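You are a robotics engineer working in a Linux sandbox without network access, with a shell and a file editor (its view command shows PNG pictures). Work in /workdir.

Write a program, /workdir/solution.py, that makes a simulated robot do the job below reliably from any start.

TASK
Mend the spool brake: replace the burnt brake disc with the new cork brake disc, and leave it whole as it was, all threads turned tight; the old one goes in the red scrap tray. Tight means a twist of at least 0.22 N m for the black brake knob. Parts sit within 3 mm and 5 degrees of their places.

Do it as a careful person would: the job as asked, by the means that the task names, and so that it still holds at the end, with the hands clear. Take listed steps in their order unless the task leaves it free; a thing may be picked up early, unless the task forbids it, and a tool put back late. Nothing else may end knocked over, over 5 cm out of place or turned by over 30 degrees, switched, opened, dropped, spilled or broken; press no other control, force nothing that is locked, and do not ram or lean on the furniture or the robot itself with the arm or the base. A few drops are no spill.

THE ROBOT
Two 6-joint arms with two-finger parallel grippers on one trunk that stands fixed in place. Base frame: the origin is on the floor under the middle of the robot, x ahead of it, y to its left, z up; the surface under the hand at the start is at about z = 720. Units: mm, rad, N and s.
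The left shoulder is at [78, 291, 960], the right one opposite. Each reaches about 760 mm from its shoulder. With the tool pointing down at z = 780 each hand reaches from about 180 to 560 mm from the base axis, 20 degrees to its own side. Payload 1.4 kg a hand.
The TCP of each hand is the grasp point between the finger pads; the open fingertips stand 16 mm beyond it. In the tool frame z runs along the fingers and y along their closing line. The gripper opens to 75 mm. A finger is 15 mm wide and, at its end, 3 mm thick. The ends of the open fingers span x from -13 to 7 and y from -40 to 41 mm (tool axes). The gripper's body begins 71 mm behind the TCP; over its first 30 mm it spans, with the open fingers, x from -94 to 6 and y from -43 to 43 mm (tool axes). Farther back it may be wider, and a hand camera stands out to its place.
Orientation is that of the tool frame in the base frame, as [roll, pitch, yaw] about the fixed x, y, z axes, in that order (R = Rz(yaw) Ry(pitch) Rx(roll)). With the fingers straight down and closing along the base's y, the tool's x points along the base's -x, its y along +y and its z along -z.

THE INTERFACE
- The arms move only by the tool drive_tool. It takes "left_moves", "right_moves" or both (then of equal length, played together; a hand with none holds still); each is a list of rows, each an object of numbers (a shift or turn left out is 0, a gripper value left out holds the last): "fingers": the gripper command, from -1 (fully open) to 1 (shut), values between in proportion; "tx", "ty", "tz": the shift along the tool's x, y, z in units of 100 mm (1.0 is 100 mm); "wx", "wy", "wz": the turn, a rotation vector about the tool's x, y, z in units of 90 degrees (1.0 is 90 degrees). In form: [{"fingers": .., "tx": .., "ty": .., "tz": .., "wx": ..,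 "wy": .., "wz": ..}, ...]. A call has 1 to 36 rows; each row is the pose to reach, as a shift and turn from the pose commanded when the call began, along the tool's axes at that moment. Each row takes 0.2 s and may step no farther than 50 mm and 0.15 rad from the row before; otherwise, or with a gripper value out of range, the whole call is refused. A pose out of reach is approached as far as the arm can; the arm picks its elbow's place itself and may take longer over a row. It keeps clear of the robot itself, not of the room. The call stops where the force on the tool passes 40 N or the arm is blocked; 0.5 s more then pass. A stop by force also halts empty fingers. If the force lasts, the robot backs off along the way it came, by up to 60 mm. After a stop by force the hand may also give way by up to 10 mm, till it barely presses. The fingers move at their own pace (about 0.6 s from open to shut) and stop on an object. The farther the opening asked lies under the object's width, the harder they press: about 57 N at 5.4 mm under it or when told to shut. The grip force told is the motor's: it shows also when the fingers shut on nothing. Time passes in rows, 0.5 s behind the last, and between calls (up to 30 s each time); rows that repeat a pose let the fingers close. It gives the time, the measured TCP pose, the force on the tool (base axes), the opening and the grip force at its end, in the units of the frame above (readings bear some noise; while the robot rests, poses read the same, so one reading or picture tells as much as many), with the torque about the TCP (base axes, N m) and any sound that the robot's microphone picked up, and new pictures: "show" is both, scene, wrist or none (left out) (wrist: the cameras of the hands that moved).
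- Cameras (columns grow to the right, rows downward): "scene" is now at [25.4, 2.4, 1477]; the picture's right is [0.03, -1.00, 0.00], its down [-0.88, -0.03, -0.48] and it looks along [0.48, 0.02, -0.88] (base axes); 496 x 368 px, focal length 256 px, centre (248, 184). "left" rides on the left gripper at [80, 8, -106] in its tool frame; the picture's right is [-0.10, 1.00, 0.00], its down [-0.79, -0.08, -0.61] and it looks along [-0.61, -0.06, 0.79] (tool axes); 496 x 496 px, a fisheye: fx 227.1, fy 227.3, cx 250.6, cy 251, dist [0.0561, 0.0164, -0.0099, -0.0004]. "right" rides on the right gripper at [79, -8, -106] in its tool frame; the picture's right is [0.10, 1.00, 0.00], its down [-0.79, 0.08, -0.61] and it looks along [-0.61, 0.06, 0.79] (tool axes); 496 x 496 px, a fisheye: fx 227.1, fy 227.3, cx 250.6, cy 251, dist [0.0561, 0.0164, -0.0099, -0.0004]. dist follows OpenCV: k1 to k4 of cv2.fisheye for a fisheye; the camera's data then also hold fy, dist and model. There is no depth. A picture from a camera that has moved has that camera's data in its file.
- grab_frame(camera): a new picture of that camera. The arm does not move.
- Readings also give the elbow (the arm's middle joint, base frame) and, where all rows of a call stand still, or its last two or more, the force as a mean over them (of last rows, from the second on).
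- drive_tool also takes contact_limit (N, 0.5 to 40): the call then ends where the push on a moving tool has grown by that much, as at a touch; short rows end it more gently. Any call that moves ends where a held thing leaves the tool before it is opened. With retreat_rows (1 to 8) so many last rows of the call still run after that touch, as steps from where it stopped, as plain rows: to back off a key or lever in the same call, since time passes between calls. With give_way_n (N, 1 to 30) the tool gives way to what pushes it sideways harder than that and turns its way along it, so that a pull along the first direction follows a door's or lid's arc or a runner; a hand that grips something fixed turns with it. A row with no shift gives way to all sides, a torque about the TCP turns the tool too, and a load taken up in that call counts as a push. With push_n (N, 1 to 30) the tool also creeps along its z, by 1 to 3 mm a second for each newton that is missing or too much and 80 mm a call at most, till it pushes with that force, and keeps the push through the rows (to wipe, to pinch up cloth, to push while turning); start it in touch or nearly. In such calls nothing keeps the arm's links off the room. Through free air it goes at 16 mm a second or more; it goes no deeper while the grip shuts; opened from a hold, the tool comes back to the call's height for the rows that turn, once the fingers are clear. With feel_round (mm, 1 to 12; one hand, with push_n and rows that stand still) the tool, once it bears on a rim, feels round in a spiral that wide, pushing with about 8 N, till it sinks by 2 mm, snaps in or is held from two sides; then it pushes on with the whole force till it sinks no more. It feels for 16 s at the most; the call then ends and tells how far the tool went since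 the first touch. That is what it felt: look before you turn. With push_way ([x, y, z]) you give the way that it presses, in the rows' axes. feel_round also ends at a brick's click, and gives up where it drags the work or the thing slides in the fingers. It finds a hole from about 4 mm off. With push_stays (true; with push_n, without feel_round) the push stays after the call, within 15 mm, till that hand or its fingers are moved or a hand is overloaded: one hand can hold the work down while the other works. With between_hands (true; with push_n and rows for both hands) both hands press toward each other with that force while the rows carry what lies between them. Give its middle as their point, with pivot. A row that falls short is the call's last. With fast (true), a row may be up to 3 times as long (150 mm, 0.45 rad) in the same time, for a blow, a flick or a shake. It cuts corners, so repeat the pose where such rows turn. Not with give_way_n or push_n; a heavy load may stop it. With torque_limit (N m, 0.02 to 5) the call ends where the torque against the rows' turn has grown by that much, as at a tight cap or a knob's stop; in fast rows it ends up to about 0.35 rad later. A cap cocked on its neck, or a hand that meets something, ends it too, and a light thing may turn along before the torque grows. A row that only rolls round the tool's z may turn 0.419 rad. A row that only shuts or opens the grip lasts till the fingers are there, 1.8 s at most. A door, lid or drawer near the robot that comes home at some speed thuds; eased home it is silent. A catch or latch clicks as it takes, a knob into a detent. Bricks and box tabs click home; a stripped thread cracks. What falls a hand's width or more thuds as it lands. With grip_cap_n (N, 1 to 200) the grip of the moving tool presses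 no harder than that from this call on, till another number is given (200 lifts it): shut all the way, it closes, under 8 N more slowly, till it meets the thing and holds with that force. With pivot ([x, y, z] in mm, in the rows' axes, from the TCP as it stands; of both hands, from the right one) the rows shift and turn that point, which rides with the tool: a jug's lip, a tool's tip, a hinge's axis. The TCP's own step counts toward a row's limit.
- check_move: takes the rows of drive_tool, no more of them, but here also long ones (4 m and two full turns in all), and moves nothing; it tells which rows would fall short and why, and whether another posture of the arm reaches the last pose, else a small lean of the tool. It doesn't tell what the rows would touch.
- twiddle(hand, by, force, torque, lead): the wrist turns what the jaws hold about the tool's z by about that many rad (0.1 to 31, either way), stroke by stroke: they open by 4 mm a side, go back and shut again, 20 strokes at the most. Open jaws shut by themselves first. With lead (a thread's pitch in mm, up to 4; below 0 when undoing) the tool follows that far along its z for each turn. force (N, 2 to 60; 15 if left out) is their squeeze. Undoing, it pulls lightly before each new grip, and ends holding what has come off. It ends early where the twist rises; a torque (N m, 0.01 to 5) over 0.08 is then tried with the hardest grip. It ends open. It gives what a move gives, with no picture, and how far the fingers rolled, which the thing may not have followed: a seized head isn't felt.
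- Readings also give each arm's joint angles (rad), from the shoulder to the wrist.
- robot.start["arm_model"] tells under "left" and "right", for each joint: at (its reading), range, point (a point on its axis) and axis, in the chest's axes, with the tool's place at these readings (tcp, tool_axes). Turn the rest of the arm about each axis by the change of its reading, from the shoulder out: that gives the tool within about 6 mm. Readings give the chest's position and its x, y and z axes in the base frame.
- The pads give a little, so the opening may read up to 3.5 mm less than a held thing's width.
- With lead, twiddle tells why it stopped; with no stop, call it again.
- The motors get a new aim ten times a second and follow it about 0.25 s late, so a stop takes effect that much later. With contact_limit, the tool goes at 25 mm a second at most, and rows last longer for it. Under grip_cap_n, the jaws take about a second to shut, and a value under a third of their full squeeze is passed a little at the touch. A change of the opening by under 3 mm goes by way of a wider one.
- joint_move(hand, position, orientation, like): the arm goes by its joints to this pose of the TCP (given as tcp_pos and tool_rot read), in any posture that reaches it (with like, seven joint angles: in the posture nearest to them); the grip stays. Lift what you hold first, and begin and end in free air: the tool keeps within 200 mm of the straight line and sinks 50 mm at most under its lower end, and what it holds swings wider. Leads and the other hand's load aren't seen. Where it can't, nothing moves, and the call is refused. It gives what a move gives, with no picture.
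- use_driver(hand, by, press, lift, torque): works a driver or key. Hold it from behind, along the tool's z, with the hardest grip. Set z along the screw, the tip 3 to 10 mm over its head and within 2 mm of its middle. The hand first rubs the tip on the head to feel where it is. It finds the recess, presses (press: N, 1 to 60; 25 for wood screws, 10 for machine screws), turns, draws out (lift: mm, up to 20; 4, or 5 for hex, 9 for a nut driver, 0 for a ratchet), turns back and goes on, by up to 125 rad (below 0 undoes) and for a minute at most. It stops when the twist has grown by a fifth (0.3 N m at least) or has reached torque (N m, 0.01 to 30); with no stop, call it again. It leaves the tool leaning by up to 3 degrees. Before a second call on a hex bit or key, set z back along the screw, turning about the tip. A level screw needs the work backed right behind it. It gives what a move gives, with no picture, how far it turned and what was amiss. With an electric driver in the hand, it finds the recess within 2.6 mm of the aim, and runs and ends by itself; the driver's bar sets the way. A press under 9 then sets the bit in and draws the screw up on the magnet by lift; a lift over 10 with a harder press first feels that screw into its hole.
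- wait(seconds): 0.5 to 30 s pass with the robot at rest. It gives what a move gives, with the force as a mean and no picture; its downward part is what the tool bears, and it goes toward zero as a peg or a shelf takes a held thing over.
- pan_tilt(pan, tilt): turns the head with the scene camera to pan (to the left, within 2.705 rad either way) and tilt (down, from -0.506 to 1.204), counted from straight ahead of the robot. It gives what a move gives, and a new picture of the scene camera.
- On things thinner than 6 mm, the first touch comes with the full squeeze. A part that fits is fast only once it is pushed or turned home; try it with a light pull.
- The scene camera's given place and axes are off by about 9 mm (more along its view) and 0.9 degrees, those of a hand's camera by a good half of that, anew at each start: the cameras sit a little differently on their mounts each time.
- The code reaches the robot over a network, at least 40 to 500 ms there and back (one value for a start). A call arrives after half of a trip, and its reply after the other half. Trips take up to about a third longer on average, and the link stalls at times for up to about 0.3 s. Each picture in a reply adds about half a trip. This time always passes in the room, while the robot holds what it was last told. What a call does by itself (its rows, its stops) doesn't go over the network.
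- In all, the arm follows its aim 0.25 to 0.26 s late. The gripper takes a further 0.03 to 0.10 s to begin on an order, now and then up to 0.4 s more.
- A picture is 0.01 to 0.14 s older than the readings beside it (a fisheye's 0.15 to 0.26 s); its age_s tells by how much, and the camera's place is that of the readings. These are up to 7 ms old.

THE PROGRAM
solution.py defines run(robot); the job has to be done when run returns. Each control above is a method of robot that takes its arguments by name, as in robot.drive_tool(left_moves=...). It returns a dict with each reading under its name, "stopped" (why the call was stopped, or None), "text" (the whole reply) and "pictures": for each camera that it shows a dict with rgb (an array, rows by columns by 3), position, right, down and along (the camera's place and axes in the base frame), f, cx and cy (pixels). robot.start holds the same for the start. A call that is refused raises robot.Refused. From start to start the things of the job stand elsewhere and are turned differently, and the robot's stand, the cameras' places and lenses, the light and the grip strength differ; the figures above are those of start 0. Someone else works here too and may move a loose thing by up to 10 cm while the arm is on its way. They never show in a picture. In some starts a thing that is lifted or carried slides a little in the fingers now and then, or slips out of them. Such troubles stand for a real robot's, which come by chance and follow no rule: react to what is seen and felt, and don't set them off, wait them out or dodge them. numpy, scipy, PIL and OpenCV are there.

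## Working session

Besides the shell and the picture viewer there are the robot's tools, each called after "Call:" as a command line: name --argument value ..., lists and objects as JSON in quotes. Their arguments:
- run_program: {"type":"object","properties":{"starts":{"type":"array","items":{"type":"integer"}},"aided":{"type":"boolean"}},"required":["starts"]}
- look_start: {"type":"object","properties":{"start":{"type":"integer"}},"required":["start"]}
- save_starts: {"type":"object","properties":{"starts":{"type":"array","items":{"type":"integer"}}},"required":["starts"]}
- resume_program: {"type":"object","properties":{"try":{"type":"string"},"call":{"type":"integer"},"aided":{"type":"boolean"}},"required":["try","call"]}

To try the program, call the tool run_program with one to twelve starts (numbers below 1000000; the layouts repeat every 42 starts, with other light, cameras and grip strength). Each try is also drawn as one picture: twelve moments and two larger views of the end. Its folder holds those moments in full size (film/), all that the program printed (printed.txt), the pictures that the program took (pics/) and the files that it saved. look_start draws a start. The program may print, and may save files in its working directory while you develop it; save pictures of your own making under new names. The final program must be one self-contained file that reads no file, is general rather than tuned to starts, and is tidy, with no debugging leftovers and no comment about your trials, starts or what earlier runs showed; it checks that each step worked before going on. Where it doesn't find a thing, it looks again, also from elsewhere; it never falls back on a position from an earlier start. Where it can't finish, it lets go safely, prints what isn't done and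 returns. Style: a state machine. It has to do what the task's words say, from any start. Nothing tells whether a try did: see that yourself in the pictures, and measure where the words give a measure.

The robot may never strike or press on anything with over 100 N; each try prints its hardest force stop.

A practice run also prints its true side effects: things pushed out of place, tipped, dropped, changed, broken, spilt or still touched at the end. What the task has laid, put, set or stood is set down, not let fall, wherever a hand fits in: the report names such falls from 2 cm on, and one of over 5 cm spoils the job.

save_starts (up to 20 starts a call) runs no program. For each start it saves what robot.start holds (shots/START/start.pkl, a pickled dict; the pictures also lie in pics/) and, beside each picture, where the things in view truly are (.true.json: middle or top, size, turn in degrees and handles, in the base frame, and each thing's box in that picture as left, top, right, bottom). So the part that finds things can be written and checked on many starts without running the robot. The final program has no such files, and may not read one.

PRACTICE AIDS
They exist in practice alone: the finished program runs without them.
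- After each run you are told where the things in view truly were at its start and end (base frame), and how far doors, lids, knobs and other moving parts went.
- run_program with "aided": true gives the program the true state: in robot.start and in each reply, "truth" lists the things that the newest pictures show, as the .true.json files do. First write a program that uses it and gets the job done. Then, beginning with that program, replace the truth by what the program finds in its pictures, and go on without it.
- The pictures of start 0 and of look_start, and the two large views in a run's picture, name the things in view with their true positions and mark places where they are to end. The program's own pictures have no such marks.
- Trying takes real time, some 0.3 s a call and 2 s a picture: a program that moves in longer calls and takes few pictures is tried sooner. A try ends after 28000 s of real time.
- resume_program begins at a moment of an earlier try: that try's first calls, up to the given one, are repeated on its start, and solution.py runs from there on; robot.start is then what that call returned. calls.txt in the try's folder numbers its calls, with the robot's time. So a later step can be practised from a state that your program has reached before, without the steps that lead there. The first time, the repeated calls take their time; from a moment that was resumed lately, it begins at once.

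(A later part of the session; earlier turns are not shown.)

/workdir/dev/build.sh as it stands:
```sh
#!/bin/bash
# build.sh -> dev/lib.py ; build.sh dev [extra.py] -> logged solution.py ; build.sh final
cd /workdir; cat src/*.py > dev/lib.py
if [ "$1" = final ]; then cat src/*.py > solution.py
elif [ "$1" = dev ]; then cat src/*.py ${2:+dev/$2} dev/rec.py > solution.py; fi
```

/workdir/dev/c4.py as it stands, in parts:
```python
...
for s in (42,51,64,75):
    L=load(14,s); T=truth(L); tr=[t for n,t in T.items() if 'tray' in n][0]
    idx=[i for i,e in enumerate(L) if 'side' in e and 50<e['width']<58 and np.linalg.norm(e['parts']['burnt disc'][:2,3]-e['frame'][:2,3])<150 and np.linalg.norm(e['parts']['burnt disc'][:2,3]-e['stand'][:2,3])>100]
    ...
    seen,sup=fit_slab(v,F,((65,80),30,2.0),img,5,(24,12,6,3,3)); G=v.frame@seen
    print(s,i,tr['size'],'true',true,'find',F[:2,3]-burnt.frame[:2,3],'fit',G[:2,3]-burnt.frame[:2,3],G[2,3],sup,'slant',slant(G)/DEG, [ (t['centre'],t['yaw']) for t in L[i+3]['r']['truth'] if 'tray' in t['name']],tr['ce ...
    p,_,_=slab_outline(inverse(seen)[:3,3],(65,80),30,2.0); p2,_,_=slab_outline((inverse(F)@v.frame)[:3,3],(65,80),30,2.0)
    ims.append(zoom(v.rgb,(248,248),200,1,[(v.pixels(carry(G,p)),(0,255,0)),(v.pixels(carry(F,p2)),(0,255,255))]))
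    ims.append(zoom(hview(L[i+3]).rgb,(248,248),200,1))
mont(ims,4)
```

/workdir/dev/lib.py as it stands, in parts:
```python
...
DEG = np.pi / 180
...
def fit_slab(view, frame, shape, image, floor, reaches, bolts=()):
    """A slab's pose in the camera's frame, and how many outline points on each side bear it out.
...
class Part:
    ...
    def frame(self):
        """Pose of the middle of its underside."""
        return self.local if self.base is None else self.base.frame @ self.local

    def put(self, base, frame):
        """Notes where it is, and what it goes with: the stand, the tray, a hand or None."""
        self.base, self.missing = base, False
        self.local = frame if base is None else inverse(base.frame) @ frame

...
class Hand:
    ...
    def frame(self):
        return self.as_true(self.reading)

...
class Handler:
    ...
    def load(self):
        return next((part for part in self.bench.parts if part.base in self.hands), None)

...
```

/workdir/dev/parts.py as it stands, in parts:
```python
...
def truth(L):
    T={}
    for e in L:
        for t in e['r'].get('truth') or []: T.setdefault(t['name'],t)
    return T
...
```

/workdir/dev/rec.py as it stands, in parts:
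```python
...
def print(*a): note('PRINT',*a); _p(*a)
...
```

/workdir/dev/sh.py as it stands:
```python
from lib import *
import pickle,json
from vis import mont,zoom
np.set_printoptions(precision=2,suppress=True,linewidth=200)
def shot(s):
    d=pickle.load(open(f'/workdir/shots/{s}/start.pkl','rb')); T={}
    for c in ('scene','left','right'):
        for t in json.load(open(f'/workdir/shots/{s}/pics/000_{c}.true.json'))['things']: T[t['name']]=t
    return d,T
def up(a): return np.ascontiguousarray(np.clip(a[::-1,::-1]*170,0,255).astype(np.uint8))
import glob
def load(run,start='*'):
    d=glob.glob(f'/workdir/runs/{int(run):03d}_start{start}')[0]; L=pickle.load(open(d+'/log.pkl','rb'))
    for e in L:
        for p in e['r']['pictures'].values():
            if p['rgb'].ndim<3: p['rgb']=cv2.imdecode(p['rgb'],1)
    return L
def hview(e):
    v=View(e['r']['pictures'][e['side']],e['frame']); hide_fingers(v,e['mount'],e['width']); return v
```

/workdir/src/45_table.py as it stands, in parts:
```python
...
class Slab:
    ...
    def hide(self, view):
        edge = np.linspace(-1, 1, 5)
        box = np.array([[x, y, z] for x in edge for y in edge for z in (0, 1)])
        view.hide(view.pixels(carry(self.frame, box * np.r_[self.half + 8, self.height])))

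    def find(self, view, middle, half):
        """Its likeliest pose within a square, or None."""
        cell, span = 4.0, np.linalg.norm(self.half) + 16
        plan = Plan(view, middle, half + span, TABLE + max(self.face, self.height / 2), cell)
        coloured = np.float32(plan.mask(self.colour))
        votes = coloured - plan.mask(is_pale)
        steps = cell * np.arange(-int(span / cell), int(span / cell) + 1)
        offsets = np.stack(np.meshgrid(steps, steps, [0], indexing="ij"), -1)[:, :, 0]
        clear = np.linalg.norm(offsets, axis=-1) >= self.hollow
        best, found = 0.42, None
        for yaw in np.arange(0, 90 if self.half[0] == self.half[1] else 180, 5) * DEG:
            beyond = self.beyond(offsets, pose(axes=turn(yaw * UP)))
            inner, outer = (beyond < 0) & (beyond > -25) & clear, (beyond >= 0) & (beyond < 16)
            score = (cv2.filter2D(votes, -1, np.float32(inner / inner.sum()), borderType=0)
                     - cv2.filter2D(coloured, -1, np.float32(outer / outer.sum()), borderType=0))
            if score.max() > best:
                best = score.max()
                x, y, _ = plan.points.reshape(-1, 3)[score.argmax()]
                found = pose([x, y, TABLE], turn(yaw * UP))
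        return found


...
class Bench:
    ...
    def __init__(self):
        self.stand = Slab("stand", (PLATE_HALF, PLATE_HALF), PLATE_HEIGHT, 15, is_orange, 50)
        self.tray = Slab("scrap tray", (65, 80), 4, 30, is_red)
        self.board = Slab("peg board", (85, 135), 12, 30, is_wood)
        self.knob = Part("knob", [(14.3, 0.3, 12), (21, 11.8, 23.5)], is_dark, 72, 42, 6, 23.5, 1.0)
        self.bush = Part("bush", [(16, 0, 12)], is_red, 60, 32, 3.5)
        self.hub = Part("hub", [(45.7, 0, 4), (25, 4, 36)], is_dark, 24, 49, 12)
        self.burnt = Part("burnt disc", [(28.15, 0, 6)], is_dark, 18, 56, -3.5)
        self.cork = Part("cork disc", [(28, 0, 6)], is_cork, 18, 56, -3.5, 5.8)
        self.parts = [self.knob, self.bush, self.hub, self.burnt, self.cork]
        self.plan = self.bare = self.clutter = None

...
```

View /workdir/dev/m.png

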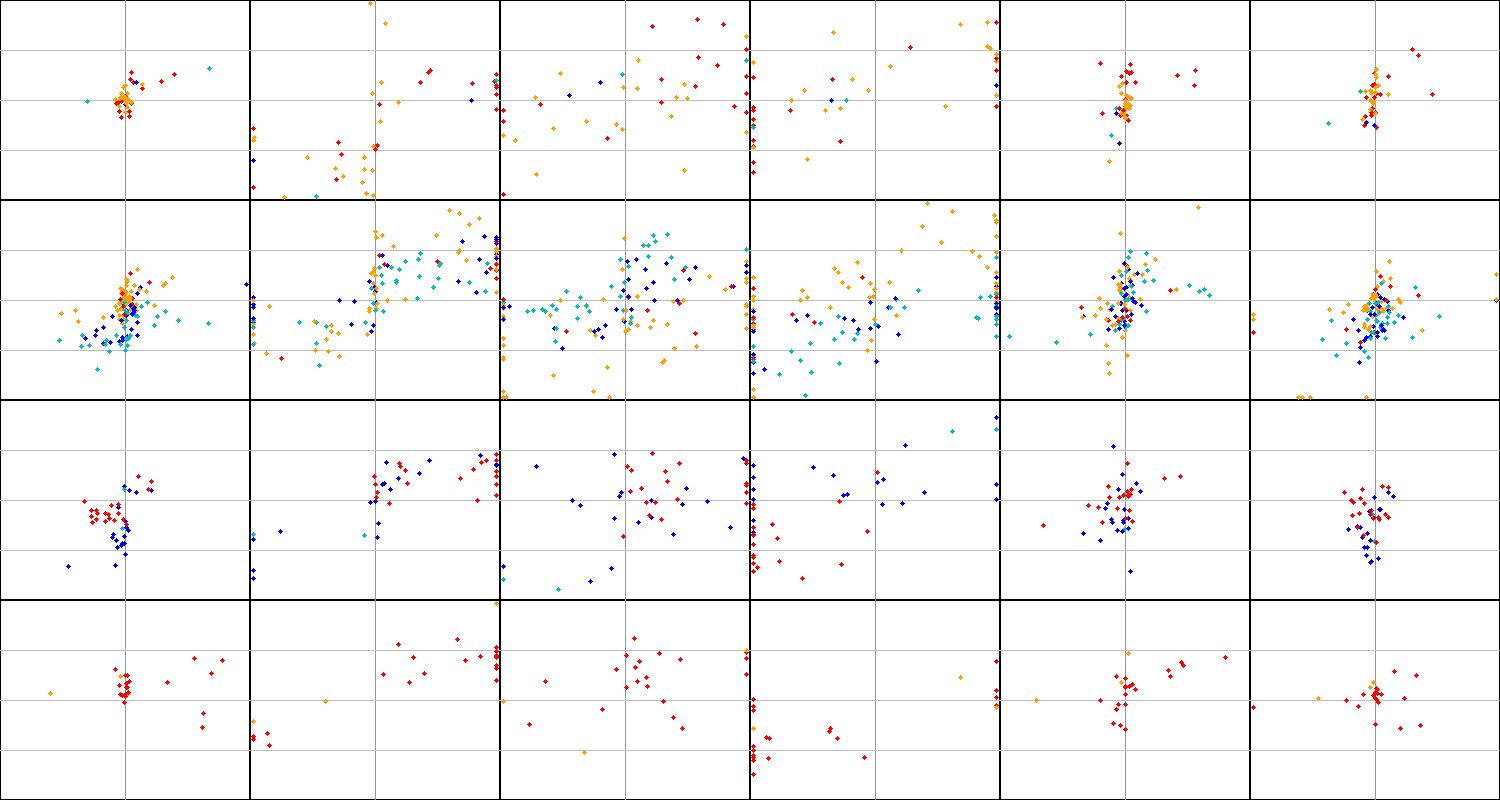

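```bash
cd /workdir/dev; sed -i "s/    ims.append(zoom(hview(L\[i+3\]).rgb,(248,248),200,1))//; s/if 'tray' in n\]/if 'scrap' in n]/; s/if 'tray' in t\['name'\]/if 'scrap' in t['name']/" c4.py; python c4.py; python -c "
from parts import *
print(list(truth(load(14,42))))"
```

```text
['orange spindle stand', 'new cork brake disc', 'grey spool hub', 'red spring bush', 'black brake knob', 'brake scrap', 'peg board', 'red scrap tray', 'folded blue t-shirt', 'spool brake leaflet', 'blue work t-shirt', 'grey laundry tray', 'yellow tray', 'burnt brake disc', 'red towel']Traceback (most recent call last):
  File "/workdir/dev/c4.py", line 9, in <module>
    true=np.array(tr['centre'])[:2]-b['centre'][:2]
                  ~~^^^^^^^^^^
KeyError: 'centre'
```

```bash
cd /workdir/dev; sed -i "s/if 'scrap' in/if 'scrap tray' in/g" c4.py; python c4.py
```

```text
42 99 [130.0, 160.0, 30.0] true [-9.  1.] find [-27.1   4.9] fit [-27.4  11.5] 697.7953869278518 [ 0 15 15 15] slant 4.28248501136701 [([427.0, -194.0, 735.0], -93.0)] [429.0, -202.0, 735.0] -93.0
51 96 [130.0, 160.0, 30.0] true [-23.  -4.] find [-27.1 -11.1] fit [-21.1  -8.7] 718.2275072400514 [14 15 13  8] slant 4.072028773201001 [([245.0, -300.0, 735.0], -87.0)] [248.0, -291.0, 735.0] -87.0
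64 100 [130.0, 160.0, 30.0] true [-10. -12.] find [-11.1 -19.1] fit [ -8.9 -13.4] 719.0311780807508 [10 12 15  2] slant 0.27192710653826496 [([446.0, -261.0, 735.0], -90.0)] [444.0, -251.0, 735.0] -91.0
75 91 [130.0, 160.0, 30.0] true [ -9. -10.] find [-27.1 -15.1] fit [-12.3  -7.8] 723.8799300812584 [ 2 11  0 12] slant 0.12562339356995378 [([563.0, 27.0, 735.0], -44.0)] [560.0, 27.0, 735.0] -43.0
```

View /workdir/dev/m.png

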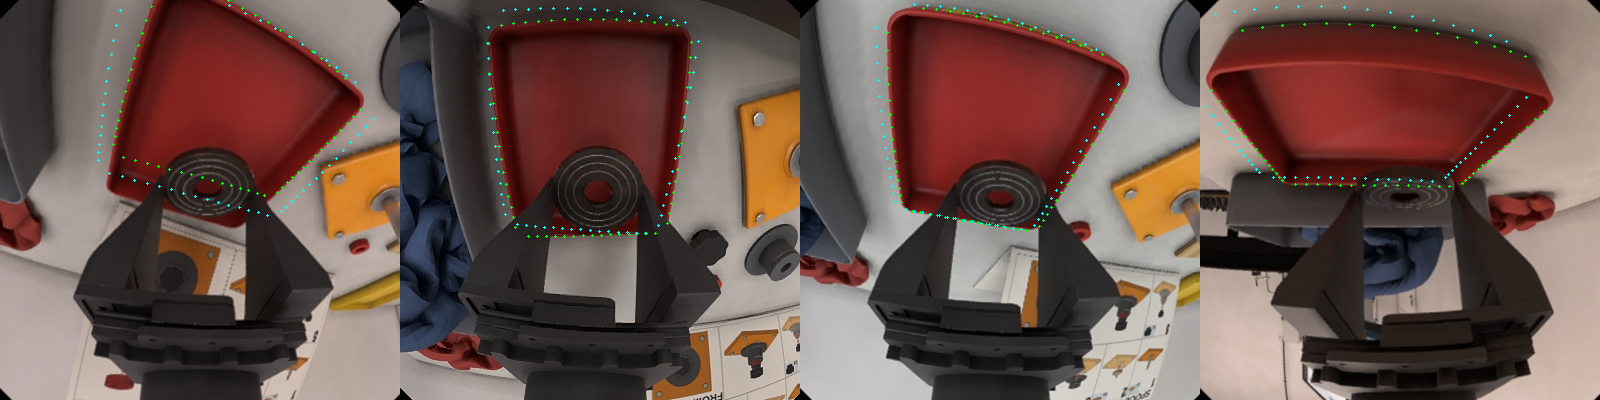

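```bash
cd /workdir; python - <<'EOF'
p='src/45_table.py'; s=open(p).read()
s=s.replace('''    def find(self, view, middle, half):
        """Its likeliest pose within a square, or None."""''','''    def find(self, view, middle, half, level=15.0):
        """Its likeliest pose within a square, or None; its outline shows at about that level."""''')
s=s.replace("TABLE + max(self.face, self.height / 2), cell)","TABLE + level, cell)")
open(p,'w').write(s)
EOF
cd dev; ./build.sh; python - <<'EOF'
from parts import *
np.set_printoptions(precision=1,suppress=True)
for s in (42,51,64,75):
    L=load(14,s); T=truth(L); tr=[t for n,t in T.items() if 'scrap tray' in n][0]
    idx=[i for i,e in enumerate(L) if 'side' in e and 50<e['width']<58 and np.linalg.norm(e['parts']['burnt disc'][:2,3]-e['frame'][:2,3])<150 and np.linalg.norm(e['parts']['burnt disc'][:2,3]-e['stand'][:2,3])>100]
    i=idx[0]; e=L[i]; v=hview(e); burnt.put(None,e['parts']['burnt disc']); burnt.hide(v)
    b=[t for t in e['r']['truth'] if 'burnt' in t['name']][0]
    true=np.array(tr['centre'])[:2]-b['centre'][:2]; o=[]
    for lv in (15,22,26,30):
        F=tray.find(v,burnt.frame[:3,3],140,lv)
        img=120*(v.rgb[...,1]+8)/(v.rgb[...,0]+8)
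        seen,sup=fit_slab(v,F,((65,80),30,2.0),img,5,(24,12,6,3,3)); G=v.frame@seen
        o.append('%d: %s y%d fit %s %d'%(lv,F[:2,3]-burnt.frame[:2,3]-true,np.arctan2(F[1,0],F[0,0])/DEG,G[:2,3]-burnt.frame[:2,3]-true,sup.sum()))
    print(s,tr['yaw'],' | '.join(o))
EOF
```

```text
42 -93.0 15: [-18.1   3.9] y0 fit [-18.4  10.5] 45 | 22: [-2.1  3.9] y85 fit [-3.9  0.1] 47 | 26: [-2.1 -0.1] y85 fit [-3.9  0.1] 47 | 30: [-6.1 -0.1] y90 fit [-3.9  0.1] 47
51 -87.0 15: [-4.1 -7.1] y90 fit [ 1.9 -4.7] 50 | 22: [-0.1 -3.1] y95 fit [ 1.9 -4.7] 50 | 26: [ 3.9 -3.1] y95 fit [ 1.9 -4.7] 50 | 30: [-0.1 -3.1] y95 fit [ 1.9 -4.7] 50
64 -91.0 15: [-1.1 -7.1] y90 fit [ 1.1 -1.4] 39 | 22: [-1.1 -3.1] y90 fit [ 1.1 -1.4] 39 | 26: [-5.1  0.9] y90 fit [ 1.1 -1.4] 39 | 30: [-5.1  0.9] y90 fit [ 1.1 -1.4] 39
75 -43.0 15: [-18.1  -5.1] y135 fit [-3.3  2.2] 25 | 22: [-14.1 -21.1] y50 fit [ -3.3 -23. ] 10 | 26: [-14.1   6.9] y140 fit [-3.3  2.2] 25 | 30: [-14.1  10.9] y140 fit [-3.3  2.3] 26
```

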